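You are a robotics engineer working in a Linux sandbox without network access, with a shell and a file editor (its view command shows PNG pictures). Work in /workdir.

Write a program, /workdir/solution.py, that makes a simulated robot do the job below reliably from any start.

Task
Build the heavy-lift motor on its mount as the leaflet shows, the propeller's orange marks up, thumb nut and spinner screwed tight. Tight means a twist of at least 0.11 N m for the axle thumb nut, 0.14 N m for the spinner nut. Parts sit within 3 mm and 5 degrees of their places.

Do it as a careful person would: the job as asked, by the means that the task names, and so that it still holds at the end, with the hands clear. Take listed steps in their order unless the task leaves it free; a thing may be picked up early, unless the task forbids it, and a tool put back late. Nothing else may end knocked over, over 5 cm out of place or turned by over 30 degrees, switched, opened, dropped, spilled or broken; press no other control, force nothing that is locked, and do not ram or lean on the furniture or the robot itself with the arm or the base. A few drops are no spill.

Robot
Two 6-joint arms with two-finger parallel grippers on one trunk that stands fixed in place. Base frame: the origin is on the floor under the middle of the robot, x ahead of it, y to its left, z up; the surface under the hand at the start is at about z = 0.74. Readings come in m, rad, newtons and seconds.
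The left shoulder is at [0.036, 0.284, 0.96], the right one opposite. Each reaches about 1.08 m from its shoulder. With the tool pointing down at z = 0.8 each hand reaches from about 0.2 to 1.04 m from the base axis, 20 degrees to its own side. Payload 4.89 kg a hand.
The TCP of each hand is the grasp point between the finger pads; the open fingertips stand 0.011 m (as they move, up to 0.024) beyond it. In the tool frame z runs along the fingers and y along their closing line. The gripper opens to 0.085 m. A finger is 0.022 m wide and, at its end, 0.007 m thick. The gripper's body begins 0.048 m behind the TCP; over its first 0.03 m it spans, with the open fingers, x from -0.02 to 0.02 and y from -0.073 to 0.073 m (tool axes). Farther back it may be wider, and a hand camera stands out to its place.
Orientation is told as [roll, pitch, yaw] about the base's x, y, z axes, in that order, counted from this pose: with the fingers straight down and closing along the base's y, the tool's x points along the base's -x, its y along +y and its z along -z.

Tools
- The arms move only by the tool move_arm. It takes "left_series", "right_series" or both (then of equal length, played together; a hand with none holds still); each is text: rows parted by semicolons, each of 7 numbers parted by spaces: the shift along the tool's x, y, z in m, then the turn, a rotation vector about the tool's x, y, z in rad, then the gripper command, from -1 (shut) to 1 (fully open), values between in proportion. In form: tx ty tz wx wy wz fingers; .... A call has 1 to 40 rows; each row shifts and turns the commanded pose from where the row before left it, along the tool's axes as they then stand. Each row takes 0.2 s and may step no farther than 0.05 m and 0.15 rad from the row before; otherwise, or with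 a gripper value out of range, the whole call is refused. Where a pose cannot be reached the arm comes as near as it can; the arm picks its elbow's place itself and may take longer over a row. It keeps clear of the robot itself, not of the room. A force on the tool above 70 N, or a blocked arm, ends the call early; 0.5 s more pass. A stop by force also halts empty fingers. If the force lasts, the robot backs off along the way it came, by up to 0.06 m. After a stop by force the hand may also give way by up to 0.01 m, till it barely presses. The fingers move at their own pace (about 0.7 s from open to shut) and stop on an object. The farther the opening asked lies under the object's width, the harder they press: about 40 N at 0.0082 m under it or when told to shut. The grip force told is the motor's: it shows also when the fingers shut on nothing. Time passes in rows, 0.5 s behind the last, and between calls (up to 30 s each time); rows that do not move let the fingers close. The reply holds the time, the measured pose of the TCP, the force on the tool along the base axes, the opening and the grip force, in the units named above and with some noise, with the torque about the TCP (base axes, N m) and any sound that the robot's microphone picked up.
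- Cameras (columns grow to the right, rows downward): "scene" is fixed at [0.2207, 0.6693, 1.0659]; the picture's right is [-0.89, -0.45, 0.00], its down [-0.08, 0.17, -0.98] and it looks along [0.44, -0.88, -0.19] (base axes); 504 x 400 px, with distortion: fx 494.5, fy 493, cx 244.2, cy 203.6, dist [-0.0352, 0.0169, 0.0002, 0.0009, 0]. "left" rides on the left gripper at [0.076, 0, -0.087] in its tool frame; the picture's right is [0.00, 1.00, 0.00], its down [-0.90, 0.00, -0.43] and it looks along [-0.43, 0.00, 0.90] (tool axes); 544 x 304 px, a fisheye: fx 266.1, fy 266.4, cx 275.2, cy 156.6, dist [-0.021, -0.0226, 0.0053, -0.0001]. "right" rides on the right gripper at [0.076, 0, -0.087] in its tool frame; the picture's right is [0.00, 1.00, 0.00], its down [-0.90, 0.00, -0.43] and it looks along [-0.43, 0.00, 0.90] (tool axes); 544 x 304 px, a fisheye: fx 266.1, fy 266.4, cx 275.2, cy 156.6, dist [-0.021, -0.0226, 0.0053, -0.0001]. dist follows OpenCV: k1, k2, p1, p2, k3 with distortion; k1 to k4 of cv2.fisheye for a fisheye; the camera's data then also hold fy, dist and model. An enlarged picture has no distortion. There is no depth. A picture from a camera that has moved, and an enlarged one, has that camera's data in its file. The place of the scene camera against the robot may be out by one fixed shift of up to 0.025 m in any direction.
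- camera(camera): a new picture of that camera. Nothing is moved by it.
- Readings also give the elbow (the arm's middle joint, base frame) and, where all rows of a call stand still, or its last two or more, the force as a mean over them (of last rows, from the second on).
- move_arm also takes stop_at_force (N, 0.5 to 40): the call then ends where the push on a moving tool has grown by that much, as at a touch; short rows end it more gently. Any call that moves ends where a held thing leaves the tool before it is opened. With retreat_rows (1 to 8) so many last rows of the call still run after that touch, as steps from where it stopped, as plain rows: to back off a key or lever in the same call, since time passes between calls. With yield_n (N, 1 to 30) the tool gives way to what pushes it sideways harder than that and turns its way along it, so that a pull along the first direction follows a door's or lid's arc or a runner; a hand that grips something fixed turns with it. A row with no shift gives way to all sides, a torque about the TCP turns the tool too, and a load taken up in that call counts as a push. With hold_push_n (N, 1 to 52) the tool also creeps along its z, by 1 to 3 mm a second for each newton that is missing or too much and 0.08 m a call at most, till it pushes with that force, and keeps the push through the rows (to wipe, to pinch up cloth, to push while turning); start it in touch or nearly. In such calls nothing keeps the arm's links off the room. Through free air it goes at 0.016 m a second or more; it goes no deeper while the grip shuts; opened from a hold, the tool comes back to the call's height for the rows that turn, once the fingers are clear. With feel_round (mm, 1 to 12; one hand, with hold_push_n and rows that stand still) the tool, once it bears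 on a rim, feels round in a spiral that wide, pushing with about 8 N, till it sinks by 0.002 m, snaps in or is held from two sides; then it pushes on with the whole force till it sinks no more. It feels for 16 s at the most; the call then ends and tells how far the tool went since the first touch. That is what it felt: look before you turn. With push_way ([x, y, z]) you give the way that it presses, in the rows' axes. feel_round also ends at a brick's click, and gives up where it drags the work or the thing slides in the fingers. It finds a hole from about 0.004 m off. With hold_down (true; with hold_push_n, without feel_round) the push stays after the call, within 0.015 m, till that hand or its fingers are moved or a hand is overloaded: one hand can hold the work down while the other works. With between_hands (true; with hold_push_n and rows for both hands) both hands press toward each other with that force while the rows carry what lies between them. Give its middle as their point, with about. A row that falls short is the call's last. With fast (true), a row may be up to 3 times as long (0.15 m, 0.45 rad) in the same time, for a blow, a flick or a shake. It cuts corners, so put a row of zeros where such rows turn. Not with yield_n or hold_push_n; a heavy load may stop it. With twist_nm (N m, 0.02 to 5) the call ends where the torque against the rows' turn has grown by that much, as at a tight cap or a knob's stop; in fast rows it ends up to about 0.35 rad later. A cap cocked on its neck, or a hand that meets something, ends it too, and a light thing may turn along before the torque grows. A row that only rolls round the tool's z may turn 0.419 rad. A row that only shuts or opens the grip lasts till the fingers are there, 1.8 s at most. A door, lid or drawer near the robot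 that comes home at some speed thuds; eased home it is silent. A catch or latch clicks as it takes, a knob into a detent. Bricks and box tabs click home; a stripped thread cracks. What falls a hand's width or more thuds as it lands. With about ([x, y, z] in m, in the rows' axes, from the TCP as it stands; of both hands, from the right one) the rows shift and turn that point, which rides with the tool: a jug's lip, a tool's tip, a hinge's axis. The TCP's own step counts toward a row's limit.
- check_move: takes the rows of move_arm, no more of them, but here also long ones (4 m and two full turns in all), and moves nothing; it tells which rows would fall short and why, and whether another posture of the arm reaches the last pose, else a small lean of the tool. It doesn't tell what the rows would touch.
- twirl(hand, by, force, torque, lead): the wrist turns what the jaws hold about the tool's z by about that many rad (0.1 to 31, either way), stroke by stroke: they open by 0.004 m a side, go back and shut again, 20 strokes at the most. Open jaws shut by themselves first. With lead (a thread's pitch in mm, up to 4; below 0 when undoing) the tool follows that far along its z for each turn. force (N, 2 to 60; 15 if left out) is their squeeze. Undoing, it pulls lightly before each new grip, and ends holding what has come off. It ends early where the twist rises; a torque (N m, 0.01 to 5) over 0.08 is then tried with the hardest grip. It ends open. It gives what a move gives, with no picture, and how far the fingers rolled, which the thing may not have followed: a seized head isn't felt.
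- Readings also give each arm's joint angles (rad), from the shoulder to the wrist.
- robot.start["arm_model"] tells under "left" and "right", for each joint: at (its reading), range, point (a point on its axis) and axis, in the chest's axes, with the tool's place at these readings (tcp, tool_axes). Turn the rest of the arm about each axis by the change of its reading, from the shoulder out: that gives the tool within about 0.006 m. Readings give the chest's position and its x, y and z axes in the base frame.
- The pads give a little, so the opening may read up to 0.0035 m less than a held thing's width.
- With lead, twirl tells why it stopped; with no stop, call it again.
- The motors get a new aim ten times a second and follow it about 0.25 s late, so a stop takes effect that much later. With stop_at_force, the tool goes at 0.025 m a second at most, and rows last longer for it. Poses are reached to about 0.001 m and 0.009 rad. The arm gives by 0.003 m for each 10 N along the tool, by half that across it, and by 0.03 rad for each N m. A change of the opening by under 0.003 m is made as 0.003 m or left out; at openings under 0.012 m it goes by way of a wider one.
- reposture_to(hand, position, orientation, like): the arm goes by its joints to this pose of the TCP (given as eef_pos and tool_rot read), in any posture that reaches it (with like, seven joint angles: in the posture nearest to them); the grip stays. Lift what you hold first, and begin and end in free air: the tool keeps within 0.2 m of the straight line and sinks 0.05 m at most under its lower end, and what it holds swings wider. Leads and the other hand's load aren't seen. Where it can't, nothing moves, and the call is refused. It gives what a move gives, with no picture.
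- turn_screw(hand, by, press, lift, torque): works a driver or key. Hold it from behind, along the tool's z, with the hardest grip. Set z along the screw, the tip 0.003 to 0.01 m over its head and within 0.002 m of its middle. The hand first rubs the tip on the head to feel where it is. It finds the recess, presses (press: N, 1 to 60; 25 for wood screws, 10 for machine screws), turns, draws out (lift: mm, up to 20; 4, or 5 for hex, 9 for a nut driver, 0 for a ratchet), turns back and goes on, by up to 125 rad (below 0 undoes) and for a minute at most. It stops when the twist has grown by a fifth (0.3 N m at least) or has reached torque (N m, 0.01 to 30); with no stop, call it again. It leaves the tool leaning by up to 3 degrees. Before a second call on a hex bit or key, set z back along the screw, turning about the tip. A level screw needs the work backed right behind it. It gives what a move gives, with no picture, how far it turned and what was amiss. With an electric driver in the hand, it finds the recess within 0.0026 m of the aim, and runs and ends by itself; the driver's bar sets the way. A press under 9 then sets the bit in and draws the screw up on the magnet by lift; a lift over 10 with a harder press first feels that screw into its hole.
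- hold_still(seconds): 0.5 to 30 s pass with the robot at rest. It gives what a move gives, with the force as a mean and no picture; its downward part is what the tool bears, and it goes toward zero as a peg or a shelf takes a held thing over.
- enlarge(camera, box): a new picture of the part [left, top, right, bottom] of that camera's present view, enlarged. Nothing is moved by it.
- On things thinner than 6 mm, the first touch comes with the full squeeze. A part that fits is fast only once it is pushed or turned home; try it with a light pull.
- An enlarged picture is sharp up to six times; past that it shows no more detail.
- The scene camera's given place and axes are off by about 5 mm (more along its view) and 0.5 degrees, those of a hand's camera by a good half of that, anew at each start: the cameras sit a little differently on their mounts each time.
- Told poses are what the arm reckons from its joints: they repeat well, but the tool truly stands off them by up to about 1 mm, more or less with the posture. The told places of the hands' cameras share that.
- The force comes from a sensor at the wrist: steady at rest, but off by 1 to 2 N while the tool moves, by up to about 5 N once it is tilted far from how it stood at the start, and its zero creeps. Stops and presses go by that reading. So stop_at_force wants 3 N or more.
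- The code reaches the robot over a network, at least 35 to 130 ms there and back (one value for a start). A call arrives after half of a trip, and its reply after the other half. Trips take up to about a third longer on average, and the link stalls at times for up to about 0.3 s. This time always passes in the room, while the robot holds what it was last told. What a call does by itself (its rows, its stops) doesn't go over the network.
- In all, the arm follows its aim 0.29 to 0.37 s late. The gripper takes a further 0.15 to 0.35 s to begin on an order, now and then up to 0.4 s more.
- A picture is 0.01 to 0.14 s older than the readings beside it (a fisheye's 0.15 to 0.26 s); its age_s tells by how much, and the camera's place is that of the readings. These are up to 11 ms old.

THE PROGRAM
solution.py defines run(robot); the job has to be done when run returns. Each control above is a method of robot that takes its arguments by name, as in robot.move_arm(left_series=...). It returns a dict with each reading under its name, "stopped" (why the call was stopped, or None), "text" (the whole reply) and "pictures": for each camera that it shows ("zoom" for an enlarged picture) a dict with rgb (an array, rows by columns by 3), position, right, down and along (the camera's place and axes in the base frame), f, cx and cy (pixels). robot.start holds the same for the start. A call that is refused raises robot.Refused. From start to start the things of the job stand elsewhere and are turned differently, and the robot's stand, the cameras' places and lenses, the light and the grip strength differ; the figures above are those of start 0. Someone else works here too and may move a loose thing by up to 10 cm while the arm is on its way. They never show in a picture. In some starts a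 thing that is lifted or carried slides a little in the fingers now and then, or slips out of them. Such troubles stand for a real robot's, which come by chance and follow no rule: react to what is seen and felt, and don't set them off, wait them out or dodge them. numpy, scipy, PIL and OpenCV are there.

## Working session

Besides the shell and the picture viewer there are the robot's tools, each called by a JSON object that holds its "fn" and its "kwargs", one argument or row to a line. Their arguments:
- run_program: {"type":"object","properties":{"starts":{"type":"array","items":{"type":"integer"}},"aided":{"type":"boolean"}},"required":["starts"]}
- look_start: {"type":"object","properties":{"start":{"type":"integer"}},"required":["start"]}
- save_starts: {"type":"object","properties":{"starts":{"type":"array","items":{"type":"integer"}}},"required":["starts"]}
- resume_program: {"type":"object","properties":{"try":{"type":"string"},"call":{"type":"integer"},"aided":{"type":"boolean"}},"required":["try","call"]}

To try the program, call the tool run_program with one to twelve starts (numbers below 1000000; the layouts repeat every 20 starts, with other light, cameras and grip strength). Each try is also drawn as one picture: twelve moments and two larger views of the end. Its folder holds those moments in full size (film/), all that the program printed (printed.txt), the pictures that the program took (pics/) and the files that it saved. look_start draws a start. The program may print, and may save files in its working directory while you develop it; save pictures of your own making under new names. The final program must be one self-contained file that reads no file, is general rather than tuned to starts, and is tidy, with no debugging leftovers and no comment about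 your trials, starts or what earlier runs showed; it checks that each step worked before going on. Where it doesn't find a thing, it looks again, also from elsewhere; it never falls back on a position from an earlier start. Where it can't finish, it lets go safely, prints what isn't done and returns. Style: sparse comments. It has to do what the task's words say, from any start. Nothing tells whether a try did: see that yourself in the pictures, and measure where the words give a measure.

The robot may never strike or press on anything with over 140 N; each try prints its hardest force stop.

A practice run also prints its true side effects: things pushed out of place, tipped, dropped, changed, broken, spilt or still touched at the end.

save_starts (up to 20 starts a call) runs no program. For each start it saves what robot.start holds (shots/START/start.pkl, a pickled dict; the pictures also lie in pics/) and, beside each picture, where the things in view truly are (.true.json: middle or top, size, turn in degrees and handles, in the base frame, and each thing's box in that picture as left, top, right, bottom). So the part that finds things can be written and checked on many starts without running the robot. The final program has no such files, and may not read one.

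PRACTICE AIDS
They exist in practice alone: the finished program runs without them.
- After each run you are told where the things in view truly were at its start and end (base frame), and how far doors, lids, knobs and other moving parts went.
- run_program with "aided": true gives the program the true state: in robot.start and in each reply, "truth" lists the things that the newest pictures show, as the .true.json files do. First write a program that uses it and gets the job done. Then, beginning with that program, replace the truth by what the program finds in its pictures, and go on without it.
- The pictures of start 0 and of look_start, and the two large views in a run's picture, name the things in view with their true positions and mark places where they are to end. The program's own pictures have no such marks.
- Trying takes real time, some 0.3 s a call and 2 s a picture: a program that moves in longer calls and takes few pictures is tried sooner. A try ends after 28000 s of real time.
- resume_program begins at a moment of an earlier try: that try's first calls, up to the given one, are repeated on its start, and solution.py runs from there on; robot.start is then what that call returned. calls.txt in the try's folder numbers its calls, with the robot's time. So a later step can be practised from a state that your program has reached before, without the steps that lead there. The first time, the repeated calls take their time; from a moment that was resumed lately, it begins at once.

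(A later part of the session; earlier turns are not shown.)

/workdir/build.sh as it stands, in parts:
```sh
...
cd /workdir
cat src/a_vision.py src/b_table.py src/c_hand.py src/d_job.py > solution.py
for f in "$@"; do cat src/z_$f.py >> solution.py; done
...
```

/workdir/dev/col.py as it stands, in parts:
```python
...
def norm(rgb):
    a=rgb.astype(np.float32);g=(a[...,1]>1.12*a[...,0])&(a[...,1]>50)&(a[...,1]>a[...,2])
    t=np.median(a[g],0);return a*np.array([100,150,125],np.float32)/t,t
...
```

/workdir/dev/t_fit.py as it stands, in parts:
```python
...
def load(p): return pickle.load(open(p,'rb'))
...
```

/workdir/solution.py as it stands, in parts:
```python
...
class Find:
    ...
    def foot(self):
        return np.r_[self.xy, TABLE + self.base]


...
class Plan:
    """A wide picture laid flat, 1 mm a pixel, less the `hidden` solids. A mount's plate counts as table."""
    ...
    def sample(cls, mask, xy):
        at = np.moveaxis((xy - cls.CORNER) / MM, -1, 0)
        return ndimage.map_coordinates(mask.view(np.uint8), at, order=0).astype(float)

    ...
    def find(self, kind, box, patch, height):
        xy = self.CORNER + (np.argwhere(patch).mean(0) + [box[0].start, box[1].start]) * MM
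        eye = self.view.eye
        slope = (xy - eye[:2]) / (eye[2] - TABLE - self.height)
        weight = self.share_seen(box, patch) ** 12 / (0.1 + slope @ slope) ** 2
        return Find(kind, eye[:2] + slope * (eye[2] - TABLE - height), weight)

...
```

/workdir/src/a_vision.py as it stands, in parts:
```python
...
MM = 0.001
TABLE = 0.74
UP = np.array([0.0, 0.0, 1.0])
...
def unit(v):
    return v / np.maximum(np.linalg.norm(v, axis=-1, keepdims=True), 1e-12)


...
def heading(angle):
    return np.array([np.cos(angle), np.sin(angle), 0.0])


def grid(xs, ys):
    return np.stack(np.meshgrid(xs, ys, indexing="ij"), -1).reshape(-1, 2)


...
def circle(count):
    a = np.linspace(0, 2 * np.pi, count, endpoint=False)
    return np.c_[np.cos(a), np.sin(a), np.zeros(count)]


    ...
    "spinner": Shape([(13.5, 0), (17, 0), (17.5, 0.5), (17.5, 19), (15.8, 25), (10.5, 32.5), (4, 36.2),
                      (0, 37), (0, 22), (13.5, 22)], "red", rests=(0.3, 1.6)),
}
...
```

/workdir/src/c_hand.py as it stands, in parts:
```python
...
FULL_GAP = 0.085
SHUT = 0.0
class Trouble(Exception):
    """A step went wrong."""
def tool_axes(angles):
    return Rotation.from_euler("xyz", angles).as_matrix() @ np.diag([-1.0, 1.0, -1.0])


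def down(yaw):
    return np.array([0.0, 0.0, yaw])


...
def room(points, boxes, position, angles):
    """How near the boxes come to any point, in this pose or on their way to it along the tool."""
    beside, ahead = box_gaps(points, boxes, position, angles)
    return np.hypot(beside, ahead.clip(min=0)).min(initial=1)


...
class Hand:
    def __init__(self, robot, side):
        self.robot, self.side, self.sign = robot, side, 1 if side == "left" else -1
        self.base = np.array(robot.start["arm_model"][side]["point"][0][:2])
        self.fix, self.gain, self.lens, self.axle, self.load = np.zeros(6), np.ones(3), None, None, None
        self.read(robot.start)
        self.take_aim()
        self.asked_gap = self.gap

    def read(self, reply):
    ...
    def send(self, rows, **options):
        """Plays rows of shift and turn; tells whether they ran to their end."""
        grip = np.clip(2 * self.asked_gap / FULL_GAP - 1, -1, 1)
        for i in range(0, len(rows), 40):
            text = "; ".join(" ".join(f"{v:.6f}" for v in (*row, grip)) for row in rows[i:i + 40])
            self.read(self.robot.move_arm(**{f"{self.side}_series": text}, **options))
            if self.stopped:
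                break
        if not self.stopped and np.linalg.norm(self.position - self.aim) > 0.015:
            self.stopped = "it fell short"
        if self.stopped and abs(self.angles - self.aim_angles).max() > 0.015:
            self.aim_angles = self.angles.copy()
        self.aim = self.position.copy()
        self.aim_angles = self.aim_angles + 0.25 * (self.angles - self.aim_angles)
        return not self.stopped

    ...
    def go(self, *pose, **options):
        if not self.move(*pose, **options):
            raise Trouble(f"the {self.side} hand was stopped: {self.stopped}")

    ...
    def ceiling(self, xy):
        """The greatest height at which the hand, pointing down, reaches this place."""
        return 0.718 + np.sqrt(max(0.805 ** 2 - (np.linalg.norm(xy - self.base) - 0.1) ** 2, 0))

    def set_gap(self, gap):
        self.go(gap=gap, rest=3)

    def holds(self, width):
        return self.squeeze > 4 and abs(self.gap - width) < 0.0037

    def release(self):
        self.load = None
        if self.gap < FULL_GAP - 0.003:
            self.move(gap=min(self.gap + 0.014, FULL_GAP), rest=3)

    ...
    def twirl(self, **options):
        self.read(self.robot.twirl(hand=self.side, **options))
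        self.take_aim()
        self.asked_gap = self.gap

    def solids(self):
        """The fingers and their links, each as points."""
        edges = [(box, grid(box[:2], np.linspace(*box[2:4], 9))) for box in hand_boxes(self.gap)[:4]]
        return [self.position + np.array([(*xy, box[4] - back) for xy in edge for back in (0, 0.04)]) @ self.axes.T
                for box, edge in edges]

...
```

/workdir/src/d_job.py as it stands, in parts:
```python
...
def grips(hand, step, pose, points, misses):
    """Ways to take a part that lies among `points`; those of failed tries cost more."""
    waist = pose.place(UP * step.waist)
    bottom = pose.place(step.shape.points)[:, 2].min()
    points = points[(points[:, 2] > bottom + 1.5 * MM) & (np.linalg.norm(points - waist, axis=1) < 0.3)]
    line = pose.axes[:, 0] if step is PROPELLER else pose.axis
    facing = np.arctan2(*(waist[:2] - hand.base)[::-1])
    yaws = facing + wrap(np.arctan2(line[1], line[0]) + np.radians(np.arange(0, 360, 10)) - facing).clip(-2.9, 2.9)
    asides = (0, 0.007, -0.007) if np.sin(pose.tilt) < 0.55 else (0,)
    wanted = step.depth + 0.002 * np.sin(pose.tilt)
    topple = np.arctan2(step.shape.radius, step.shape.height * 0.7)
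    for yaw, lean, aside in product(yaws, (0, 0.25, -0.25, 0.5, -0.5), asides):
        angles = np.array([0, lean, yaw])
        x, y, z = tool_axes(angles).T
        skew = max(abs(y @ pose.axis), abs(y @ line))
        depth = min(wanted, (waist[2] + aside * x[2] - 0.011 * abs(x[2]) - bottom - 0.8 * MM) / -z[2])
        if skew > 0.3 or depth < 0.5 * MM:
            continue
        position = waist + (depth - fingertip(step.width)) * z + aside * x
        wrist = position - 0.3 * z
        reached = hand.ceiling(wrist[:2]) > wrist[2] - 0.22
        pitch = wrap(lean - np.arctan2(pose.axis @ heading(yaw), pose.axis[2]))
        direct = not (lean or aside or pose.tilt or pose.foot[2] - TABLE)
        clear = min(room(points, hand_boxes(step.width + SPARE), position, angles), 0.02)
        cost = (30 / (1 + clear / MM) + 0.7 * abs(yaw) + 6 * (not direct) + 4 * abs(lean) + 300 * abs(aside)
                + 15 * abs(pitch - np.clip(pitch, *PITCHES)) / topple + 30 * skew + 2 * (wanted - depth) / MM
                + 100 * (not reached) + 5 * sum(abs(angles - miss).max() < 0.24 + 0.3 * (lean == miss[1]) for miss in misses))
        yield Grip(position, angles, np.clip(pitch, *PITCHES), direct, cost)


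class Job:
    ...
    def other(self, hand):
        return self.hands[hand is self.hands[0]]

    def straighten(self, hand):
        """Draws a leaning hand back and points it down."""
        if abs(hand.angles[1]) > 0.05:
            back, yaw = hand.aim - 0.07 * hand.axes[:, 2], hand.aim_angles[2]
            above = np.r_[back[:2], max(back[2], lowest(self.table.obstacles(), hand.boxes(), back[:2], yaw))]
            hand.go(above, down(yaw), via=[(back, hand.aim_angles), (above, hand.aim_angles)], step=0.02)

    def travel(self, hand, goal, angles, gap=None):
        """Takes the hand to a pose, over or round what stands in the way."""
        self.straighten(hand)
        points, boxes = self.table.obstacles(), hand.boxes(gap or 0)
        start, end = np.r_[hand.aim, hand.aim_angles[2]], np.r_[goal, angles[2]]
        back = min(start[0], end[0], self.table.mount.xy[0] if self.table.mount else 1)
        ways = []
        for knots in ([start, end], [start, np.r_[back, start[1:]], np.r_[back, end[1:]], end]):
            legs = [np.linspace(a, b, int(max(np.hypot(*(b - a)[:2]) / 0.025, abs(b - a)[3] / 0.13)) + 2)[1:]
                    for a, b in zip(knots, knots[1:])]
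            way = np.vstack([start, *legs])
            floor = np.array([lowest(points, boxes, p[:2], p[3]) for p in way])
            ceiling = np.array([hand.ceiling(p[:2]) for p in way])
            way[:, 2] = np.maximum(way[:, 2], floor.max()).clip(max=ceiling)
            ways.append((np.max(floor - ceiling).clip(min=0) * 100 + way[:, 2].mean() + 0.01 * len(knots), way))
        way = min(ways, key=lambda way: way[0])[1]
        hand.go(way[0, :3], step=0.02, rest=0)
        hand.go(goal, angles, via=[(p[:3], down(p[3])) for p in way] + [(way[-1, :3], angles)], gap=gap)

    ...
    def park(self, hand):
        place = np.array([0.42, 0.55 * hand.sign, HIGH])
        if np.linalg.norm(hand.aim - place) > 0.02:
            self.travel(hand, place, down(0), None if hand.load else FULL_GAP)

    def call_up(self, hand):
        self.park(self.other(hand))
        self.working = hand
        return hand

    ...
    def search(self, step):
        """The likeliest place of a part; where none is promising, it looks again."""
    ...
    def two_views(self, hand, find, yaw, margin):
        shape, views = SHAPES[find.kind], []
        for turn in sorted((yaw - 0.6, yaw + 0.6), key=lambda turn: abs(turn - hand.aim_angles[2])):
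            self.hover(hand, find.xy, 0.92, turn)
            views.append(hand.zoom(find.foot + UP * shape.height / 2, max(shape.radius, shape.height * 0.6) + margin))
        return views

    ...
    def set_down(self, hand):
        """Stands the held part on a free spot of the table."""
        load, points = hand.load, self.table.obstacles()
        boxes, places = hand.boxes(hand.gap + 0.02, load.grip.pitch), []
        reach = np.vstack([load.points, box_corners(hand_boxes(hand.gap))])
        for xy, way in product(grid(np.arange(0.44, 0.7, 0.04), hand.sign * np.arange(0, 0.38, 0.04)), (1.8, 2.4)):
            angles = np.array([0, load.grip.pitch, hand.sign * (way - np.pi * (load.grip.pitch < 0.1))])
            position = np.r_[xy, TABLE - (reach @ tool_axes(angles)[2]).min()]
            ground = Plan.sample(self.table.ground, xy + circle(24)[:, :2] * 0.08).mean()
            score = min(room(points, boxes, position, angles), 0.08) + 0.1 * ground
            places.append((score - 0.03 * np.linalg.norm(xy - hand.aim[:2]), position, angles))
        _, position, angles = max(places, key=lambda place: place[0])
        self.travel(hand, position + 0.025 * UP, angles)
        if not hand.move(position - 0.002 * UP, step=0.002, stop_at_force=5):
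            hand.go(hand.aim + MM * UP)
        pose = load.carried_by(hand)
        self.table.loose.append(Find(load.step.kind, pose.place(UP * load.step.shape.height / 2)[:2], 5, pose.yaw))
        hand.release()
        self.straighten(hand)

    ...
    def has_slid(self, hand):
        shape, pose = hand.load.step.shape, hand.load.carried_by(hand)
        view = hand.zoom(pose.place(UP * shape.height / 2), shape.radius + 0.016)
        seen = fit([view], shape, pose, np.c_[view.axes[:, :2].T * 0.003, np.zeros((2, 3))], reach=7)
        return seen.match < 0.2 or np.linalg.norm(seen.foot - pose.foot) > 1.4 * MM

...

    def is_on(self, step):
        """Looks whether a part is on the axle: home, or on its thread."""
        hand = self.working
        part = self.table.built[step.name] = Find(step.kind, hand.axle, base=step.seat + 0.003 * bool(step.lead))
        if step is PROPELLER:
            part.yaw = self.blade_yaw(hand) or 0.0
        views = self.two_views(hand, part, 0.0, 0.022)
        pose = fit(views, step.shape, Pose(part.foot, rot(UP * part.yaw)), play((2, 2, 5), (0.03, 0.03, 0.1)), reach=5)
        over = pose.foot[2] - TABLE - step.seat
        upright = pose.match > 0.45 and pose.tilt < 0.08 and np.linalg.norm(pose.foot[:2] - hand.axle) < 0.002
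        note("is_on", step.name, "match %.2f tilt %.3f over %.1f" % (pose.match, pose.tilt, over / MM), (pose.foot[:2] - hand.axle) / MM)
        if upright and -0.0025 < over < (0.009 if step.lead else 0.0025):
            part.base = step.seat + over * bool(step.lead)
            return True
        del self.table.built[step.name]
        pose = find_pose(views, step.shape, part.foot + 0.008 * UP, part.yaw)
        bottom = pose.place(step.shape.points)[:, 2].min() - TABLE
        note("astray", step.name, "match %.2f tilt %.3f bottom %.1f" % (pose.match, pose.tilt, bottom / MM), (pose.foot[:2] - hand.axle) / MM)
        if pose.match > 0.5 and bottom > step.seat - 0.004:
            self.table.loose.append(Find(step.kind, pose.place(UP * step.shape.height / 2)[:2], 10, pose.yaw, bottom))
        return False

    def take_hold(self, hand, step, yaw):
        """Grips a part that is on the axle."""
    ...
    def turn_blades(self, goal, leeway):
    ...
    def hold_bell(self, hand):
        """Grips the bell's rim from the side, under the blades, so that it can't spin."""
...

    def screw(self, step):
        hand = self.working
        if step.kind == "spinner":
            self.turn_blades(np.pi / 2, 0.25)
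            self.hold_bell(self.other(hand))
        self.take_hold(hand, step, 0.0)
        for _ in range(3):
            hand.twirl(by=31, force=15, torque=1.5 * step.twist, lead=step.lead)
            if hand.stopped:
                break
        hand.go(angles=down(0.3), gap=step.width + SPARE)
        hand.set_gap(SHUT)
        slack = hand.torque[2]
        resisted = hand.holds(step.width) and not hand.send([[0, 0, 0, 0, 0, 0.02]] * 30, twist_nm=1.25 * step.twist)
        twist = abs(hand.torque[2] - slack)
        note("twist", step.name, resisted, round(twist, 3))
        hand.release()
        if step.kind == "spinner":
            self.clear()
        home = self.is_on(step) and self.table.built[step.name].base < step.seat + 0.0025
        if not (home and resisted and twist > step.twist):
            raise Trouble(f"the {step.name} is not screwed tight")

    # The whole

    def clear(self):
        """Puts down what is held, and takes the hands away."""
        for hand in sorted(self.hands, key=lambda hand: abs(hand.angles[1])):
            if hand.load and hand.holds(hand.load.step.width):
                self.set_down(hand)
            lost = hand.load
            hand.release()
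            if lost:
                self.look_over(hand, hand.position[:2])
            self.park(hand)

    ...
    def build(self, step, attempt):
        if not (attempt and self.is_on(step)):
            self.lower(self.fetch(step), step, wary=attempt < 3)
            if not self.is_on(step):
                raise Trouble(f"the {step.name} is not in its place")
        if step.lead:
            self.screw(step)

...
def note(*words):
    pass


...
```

View /workdir/runs/017_start25/film.png

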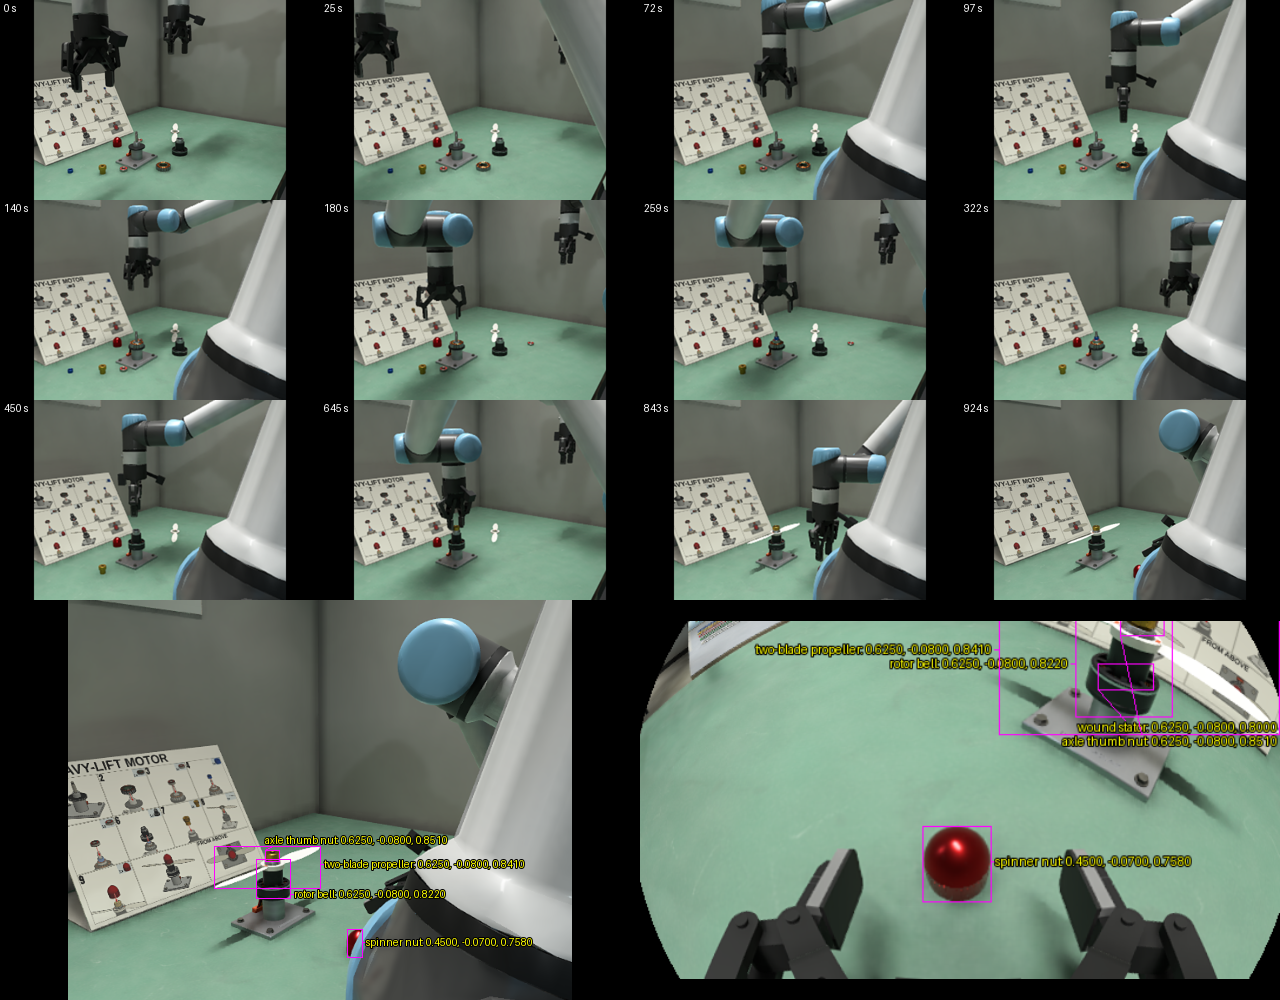

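```bash
cd /workdir
python3 - <<'E'
import pickle
s=pickle.load(open('shots/3/start.pkl','rb'))
import numpy as np
np.set_printoptions(precision=3,suppress=True)
m=s['arm_model']['left'];print({k:np.array(v).round(3).tolist() for k,v in m.items() if k in('point','range')}, s['chest position'])
print([np.round(pickle.load(open(f'shots/{i}/start.pkl','rb'))['chest position'],3).tolist() for i in range(0,40,5)])
E
cd dev; python3 - <<'E'
import re,glob,numpy as np,collections
R=collections.defaultdict(list)
for f in sorted(glob.glob('../runs/01[567]*/log.txt')):
    L=open(f).read().split('\n')
    for i,l in enumerate(L):
        if 'grasp>set_gap' in l and i+2<len(L) and L[i+2].startswith('# fit'):
            v=[np.array(eval(x)) for x in re.findall(r'\[[^\]]*\]',l)[:2]]
            p=np.array(re.search(r'at \[(.*?)\]',L[i+2]).group(1).split(),float)
            d=(p-v[0])[:2]*1e3;c,s=np.cos(v[1][2]),np.sin(v[1][2])
            R[(f[8:19],l.split()[2])].append('%s %.1f'%(L[i+2].split()[2][:4],-s*d[0]+c*d[1]))
for k in list(R)[8:]: print(k,', '.join(R[k]))
E
```

```text
{'range': [[-2.967, 2.967], [-1.658, 1.955], [0.0, 0.0], [0.035, 2.862], [-1.152, 4.765], [-2.967, 2.967], [-3.054, 3.054]], 'point': [[0.06, 0.42, 0.0], [0.066, 0.282, 0.0], [0.066, 0.282, 0.0], [0.125, 0.416, 0.42], [0.508, 0.432, 0.336], [0.513, 0.305, 0.336], [0.613, 0.309, 0.236]]} [0.0001, 0.0002, 0.9599]
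[[-0.0, 0.0, 0.96], [-0.0, 0.0, 0.96], [-0.0, 0.0, 0.96], [-0.0, 0.0, 0.96], [0.0, 0.0, 0.96], [-0.0, 0.0, 0.96], [-0.0, 0.0, 0.96], [-0.0, 0.0, 0.96]]
('016_start24', 'l') stat -0.3, bear 0.5, bear 0.5, nut 0.2
('016_start24', 'r') spac 0.6, bell 0.4, prop -0.7, spin -0.6
('016_start25', 'r') stat 0.1, bear -0.2, bear -0.6, bell -0.1
('016_start25', 'l') spac -0.2
('016_start26', 'l') stat -0.3, bear -0.3, bear -0.1, nut -0.2
('016_start26', 'r') spac -0.9, bell -0.3, prop -0.7, spin -1.2
('016_start27', 'r') stat -0.9, spac -0.6, spac -0.5, bear -0.8, bell -0.5, nut -0.6, prop -0.0, spin -1.1
('016_start27', 'l') bear -0.0
('016_start28', 'r') stat 0.3, bear 0.9, bell 0.3, prop 0.4, spin 0.7
('016_start28', 'l') bear 0.4, bear -0.1, spac 0.5, nut 0.6
('016_start29', 'l') stat -0.1, stat 0.1, bear -0.2, spac 0.1
('016_start29', 'r') bear -0.1, bell -0.2, nut 0.0, prop 0.5, spin -1.1
('016_start30', 'l') stat 0.3, bear -0.2, bear -0.1, nut -0.2
('016_start30', 'r') spac 0.4, bell 0.5, prop 0.7, spin 0.3
('016_start31', 'l') stat 0.1, bear 0.4, bear 0.4, nut 0.3, spin -1.0
('016_start31', 'r') spac 0.3, bell -0.1, prop 1.0
('016_start32', 'r') stat 0.2, prop 0.0, spin 1.7
('016_start32', 'l') bear 1.0, spac 0.4, bear 0.5, bell 1.0, nut 0.5
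('017_start25', 'r') stat 0.0, bear -0.4, bear -0.7, bell -0.5, prop -1.3, spin -1.2, spin -1.2, spin -1.0
('017_start25', 'l') bear -0.4, spac -0.1, nut 0.2
('017_start28', 'r') stat 0.5, bear 0.6, bell 0.6, prop 0.4, spin 0.7, spin -0.2
('017_start28', 'l') bear 0.2, spac 0.1, nut 0.4
('017_start32', 'r') stat 0.8, prop 0.5, spin 0.3
('017_start32', 'l') bear 0.5, spac 0.8, bear 0.9, bear 0.6, bell 0.7, bell 0.9, nut 0.4
```

```bash
cd /workdir; python3 - <<'E'
def sub(s,a,b):
    assert s.count(a)==1,(s.count(a),a)
    return s.replace(a,b)
s=open('src/a_vision.py').read()
s=sub(s,'rests=(0.3, 1.6))','rests=(0.3, 1.6, 2.15))')
open('src/a_vision.py','w').write(s)

s=open('src/c_hand.py').read()
s=sub(s,'''        grip = np.clip(2 * self.asked_gap / FULL_GAP - 1, -1, 1)
''','''        grip, self.stopped = np.clip(2 * self.asked_gap / FULL_GAP - 1, -1, 1), None
''')
s=sub(s,'''        self.read(robot.start)
''','''        self.way_out = []
        self.read(robot.start)
''')
s=sub(s,'''    def set_gap(self, gap):''','''    def reaches(self, position, angles):
        """Whether the arm gets to a pose without folding up, or laying its forearm on the table."""
        way = tool_axes(angles)[:, 2]
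        x, y, z = position - 0.242 * way - np.r_[self.base, 0]
        plane = heading(np.arctan2(y, x) + self.sign * np.arcsin(min(0.133 / np.hypot(x, y), 1)))
        out, height = np.array([plane[:2] @ (x, y), z]) - 0.1 * unit(np.array([-way[2], way @ plane]))
        return height > TABLE + 0.095 and out > 0.18 and 0.28 < np.hypot(out, height - 0.96) < 0.8

    def set_gap(self, gap):''')
open('src/c_hand.py','w').write(s)

s=open('src/d_job.py').read()
s=sub(s,'''        wrist = position - 0.3 * z
        reached = hand.ceiling(wrist[:2]) > wrist[2] - 0.22
''','''        reached = hand.reaches(position, angles) and hand.reaches(position - 0.07 * z, angles)
''')
s=sub(s,'direct = not (lean or aside or pose.tilt or pose.foot[2] - TABLE)','direct = lean == aside == 0 and pose.tilt < 0.001 and pose.foot[2] == TABLE')
s=sub(s,'''        if abs(hand.angles[1]) > 0.05:
            back,''','''        while hand.way_out:
            hand.go(*hand.way_out.pop(), rest=0)
        if abs(hand.angles[1]) > 0.05:
            back,''')
s=sub(s,'ways.append((np.max(floor - ceiling).clip(min=0) * 100 + way[:, 2].mean() + 0.01 * len(knots), way))','ways.append((np.max(floor - ceiling).clip(min=0) * 100 + way[:, 2].max() + 0.02 * len(knots), way))')
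a=s.index('        for xy, way in product(');b=s.index('        _, position, angles = max(places')
s=s[:a]+'''        spots = grid(np.arange(0.44, 0.74, 0.04), hand.sign * np.arange(0, 0.38, 0.04))
        for xy, way in product(spots, (1.2, 1.6, 2.0)):
            angles = np.array([0, load.grip.pitch, hand.sign * (way - np.pi * (load.grip.pitch < 0.1))])
            axes = tool_axes(angles)
            position = np.r_[xy, TABLE - (reach @ axes[2]).min()]
            ground = Plan.sample(self.table.ground, xy + circle(24)[:, :2] * 0.08).mean()
            score = min(room(points, boxes, position, angles), 0.08) + 0.1 * ground
            score += hand.reaches(position, angles) and hand.reaches(position - 0.07 * axes[:, 2], angles)
            places.append((score - 0.03 * np.linalg.norm(xy - hand.aim[:2]), position, angles))
'''+s[b:]
s=sub(s,'return seen.match < 0.2 or np.linalg.norm(seen.foot - pose.foot) > 1.4 * MM','return seen.match < 0.15 or abs((seen.foot - pose.foot) @ view.axes[:, 1]) > 1.4 * MM')
s=sub(s,'def is_on(self, step):','def is_on(self, step, yaw=0.0):')
s=sub(s,'views = self.two_views(hand, part, 0.0, 0.022)','views = self.two_views(hand, part, yaw, 0.022)')
s=sub(s,'''        hand = self.working
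        part = self.table.built''','''        hand = self.call_up(self.working)
        self.table.loose = [find for find in self.table.loose if not find.base]
        part = self.table.built''')
s=sub(s,'upright = pose.match > 0.45 and pose.tilt < 0.08 and np.linalg.norm(pose.foot[:2] - hand.axle) < 0.002','upright = pose.match > 0.48 and pose.tilt < 0.087 and np.linalg.norm(pose.foot[:2] - hand.axle) < 0.0025')
s=sub(s,'if pose.match > 0.5 and bottom > step.seat - 0.004:','if pose.match > 0.58 and bottom > step.seat - 0.003:')
s=sub(s,'''        self.park(self.other(hand))
        self.travel(hand, position - 0.07 * way, angles, FULL_GAP)
''','''        for pose in ((np.r_[hand.axle + (-0.2, 0.2 * hand.sign), 1.0], angles / 2),
                     (position - 0.09 * way + 0.06 * UP, angles), (position - 0.07 * way, angles)):
            hand.go(*pose, gap=FULL_GAP, rest=0)
            hand.way_out.append(pose)
''')
a=s.index('    def screw(self, step):');b=s.index('    # The whole')
s=s[:a]+'''    def screw(self, step):
        hand, holder = self.working, self.other(self.working)
        if step.kind == "spinner":
            self.turn_blades(np.pi / 2, 0.25)
        self.take_hold(hand, step, 0.0)
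        if step.kind == "spinner":
            self.hold_bell(holder)
        for _ in range(3):
            hand.twirl(by=31, force=15, torque=1.5 * step.twist, lead=step.lead)
            if hand.stopped:
                break
        tight = hand.meets_twist(step.width, 1.25 * step.twist)
        note("twist", step.name, tight, 1)
        hand.release()
        holder.release()
        if not (self.is_on(step) and self.table.built[step.name].base < step.seat + 0.0025 and tight):
            raise Trouble(f"the {step.name} is not screwed tight")

'''+s[b:]
s=sub(s,'sorted(self.hands, key=lambda hand: abs(hand.angles[1]))','sorted(self.hands, key=lambda hand: -len(hand.way_out))')
s=sub(s,'''            if not self.is_on(step):
                raise''','''            if not (self.is_on(step) or self.is_on(step, 1.4)):
                raise''')
open('src/d_job.py','w').write(s)
s=open('src/c_hand.py').read()
s=sub(s,'''    def solids(self):''','''    def meets_twist(self, width, twist):
        """Tells whether the nut between the fingers bears this twist."""
        self.go(angles=down(0.3), gap=width + 0.011)
        self.set_gap(SHUT)
        return (self.holds(width) and not self.send([[0, 0, 0, 0, 0, 0.02]] * 30, twist_nm=twist)
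                and "torque" in self.stopped)

    def solids(self):''')
open('src/c_hand.py','w').write(s)
E
./build.sh dbg; cd dev; python3 - <<'E'
import sys;sys.path.insert(0,'..')
from solution import *
h=Hand.__new__(Hand);h.base=np.array([.06,.42]);h.sign=1
for way in (1.2,1.6,2.0):
    print(way)
    for x in np.arange(.44,.74,.04):
        a=np.array([0,1.1,way]);z=tool_axes(a)[:,2]
        print(' '.join('o' if h.reaches(np.array([x,y,.763]),a) and h.reaches(np.array([x,y,.763])-.07*z,a) else '.' for y in np.arange(0,.38,.04)),end='  |  ')
    print()
print([h.reaches(np.array([x,y,.809]),np.array([0,-1.1,0])) for x,y in((.62,0),(.72,-.13))])
E
grep -h "rotor bell\|# pose" ../runs/017_start*/log.txt | grep "# pose" | awk '{print $3,$(NF-2),$NF}' | tr '\n' ';' | cut -c1-2200
```

```text
1.2
o o o o o o o o o o  |  o o o o o o o o o o  |  o o o o o o o o o o  |  o o o o o o o o o o  |  o o o o o o o o o o  |  o o o o o o o o o o  |  o o o o o o o o o o  |  o o o o o o o o o o  |  
1.6
. . . . . . . o o o  |  o o o o o o o o o o  |  o o o o o o o o o o  |  o o o o o o o o o o  |  o o o o o o o o o o  |  o o o o o o o o o o  |  o o o o o o o o o o  |  o o o o o o o o o o  |  
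2.0
. . . . . . . . . .  |  . . . . . . . . . .  |  . . . . . . . . . o  |  . . . . . . . o o o  |  . . . . . o o o o o  |  . . . . . o o o o o  |  . . . . . . o o o o  |  . . . . . . o o o o  |  
[np.False_, np.True_]
stator 15.0 0.20;stator 0.3 1.00;bearing 19.4 0.28;bearing 0.3 1.00;bearing 0.3 1.00;spacer 90.7 0.49;spacer 1.5 0.84;bearing 23.3 0.34;bearing 0.5 0.92;bearing 1.4 1.00;bearing 1.5 1.00;bearing 15.5 0.33;bearing 1.5 1.00;bell 4.1 0.32;bell 0.6 0.64;nut 86.6 0.26;nut 0.4 0.78;propeller 4.7 0.34;propeller 2.4 0.97;spinner 91.8 0.31;spinner 0.7 0.82;spinner 87.1 0.32;spinner 1.0 0.81;spinner 91.8 0.29;spinner 1.9 0.79;spinner 89.6 0.33;spinner 123.3 0.76;stator 4.0 0.23;stator 1.4 0.98;bearing 7.9 0.27;bearing 0.2 1.00;spacer 82.4 0.42;spacer 1.7 0.83;spacer 1.9 0.84;spacer 1.6 0.84;bearing 15.2 0.40;bearing 1.5 1.00;bearing 2.2 1.00;bell 5.3 0.28;bell 0.4 0.63;nut 17.2 0.27;nut 0.4 0.82;nut 0.1 0.85;propeller 4.0 0.39;propeller 1.4 1.00;propeller 3.4 1.00;spinner 103.3 0.29;spinner 1.0 0.77;spinner 0.7 0.77;spinner 89.9 0.28;spinner 0.2 0.81;stator 13.6 0.19;stator 0.5 0.97;bearing 11.7 0.30;bearing 1.6 1.00;spacer 90.9 0.51;spacer 1.9 0.83;bearing 13.3 0.43;bearing 1.1 1.00;bearing 10.7 0.43;bearing 1.9 1.00;bearing 1.5 1.00;bearing 1.6 1.00;bearing 1.6 1.00;bell 127.6 0.43;bell 0.4 0.67;bell 0.4 0.66;bell 1.5 0.38;bell 0.6 0.65;nut 88.4 0.25;nut 0.2 0.90;propeller 7.6 0.33;propeller 2.0 0.91;spinner 88.2 0.32;spinner 0.4 0.84;
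```

```bash
cd /workdir && ls && cat build.sh && wc -l src/*.py
```

```text
__pycache__
build.sh
dev
pics
runs
shots
solution.py
src
src_v1
start0
#!/bin/bash
cd /workdir
cat src/a_vision.py src/b_table.py src/c_hand.py src/d_job.py > solution.py
for f in "$@"; do cat src/z_$f.py >> solution.py; done
python3 -m py_compile solution.py
  342 src/a_vision.py
  246 src/b_table.py
  190 src/c_hand.py
  505 src/d_job.py
  102 src/z_dbg.py
   13 src/z_neg.py
   11 src/z_survey.py
 1409 total
v2 written (untested) 12:29; dbg stores fits.pkl (views jpg) and plans.pkl
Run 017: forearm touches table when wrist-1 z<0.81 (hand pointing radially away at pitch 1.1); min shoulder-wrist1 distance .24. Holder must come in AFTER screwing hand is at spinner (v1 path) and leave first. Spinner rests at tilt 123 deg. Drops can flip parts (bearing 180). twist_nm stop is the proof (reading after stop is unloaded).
```

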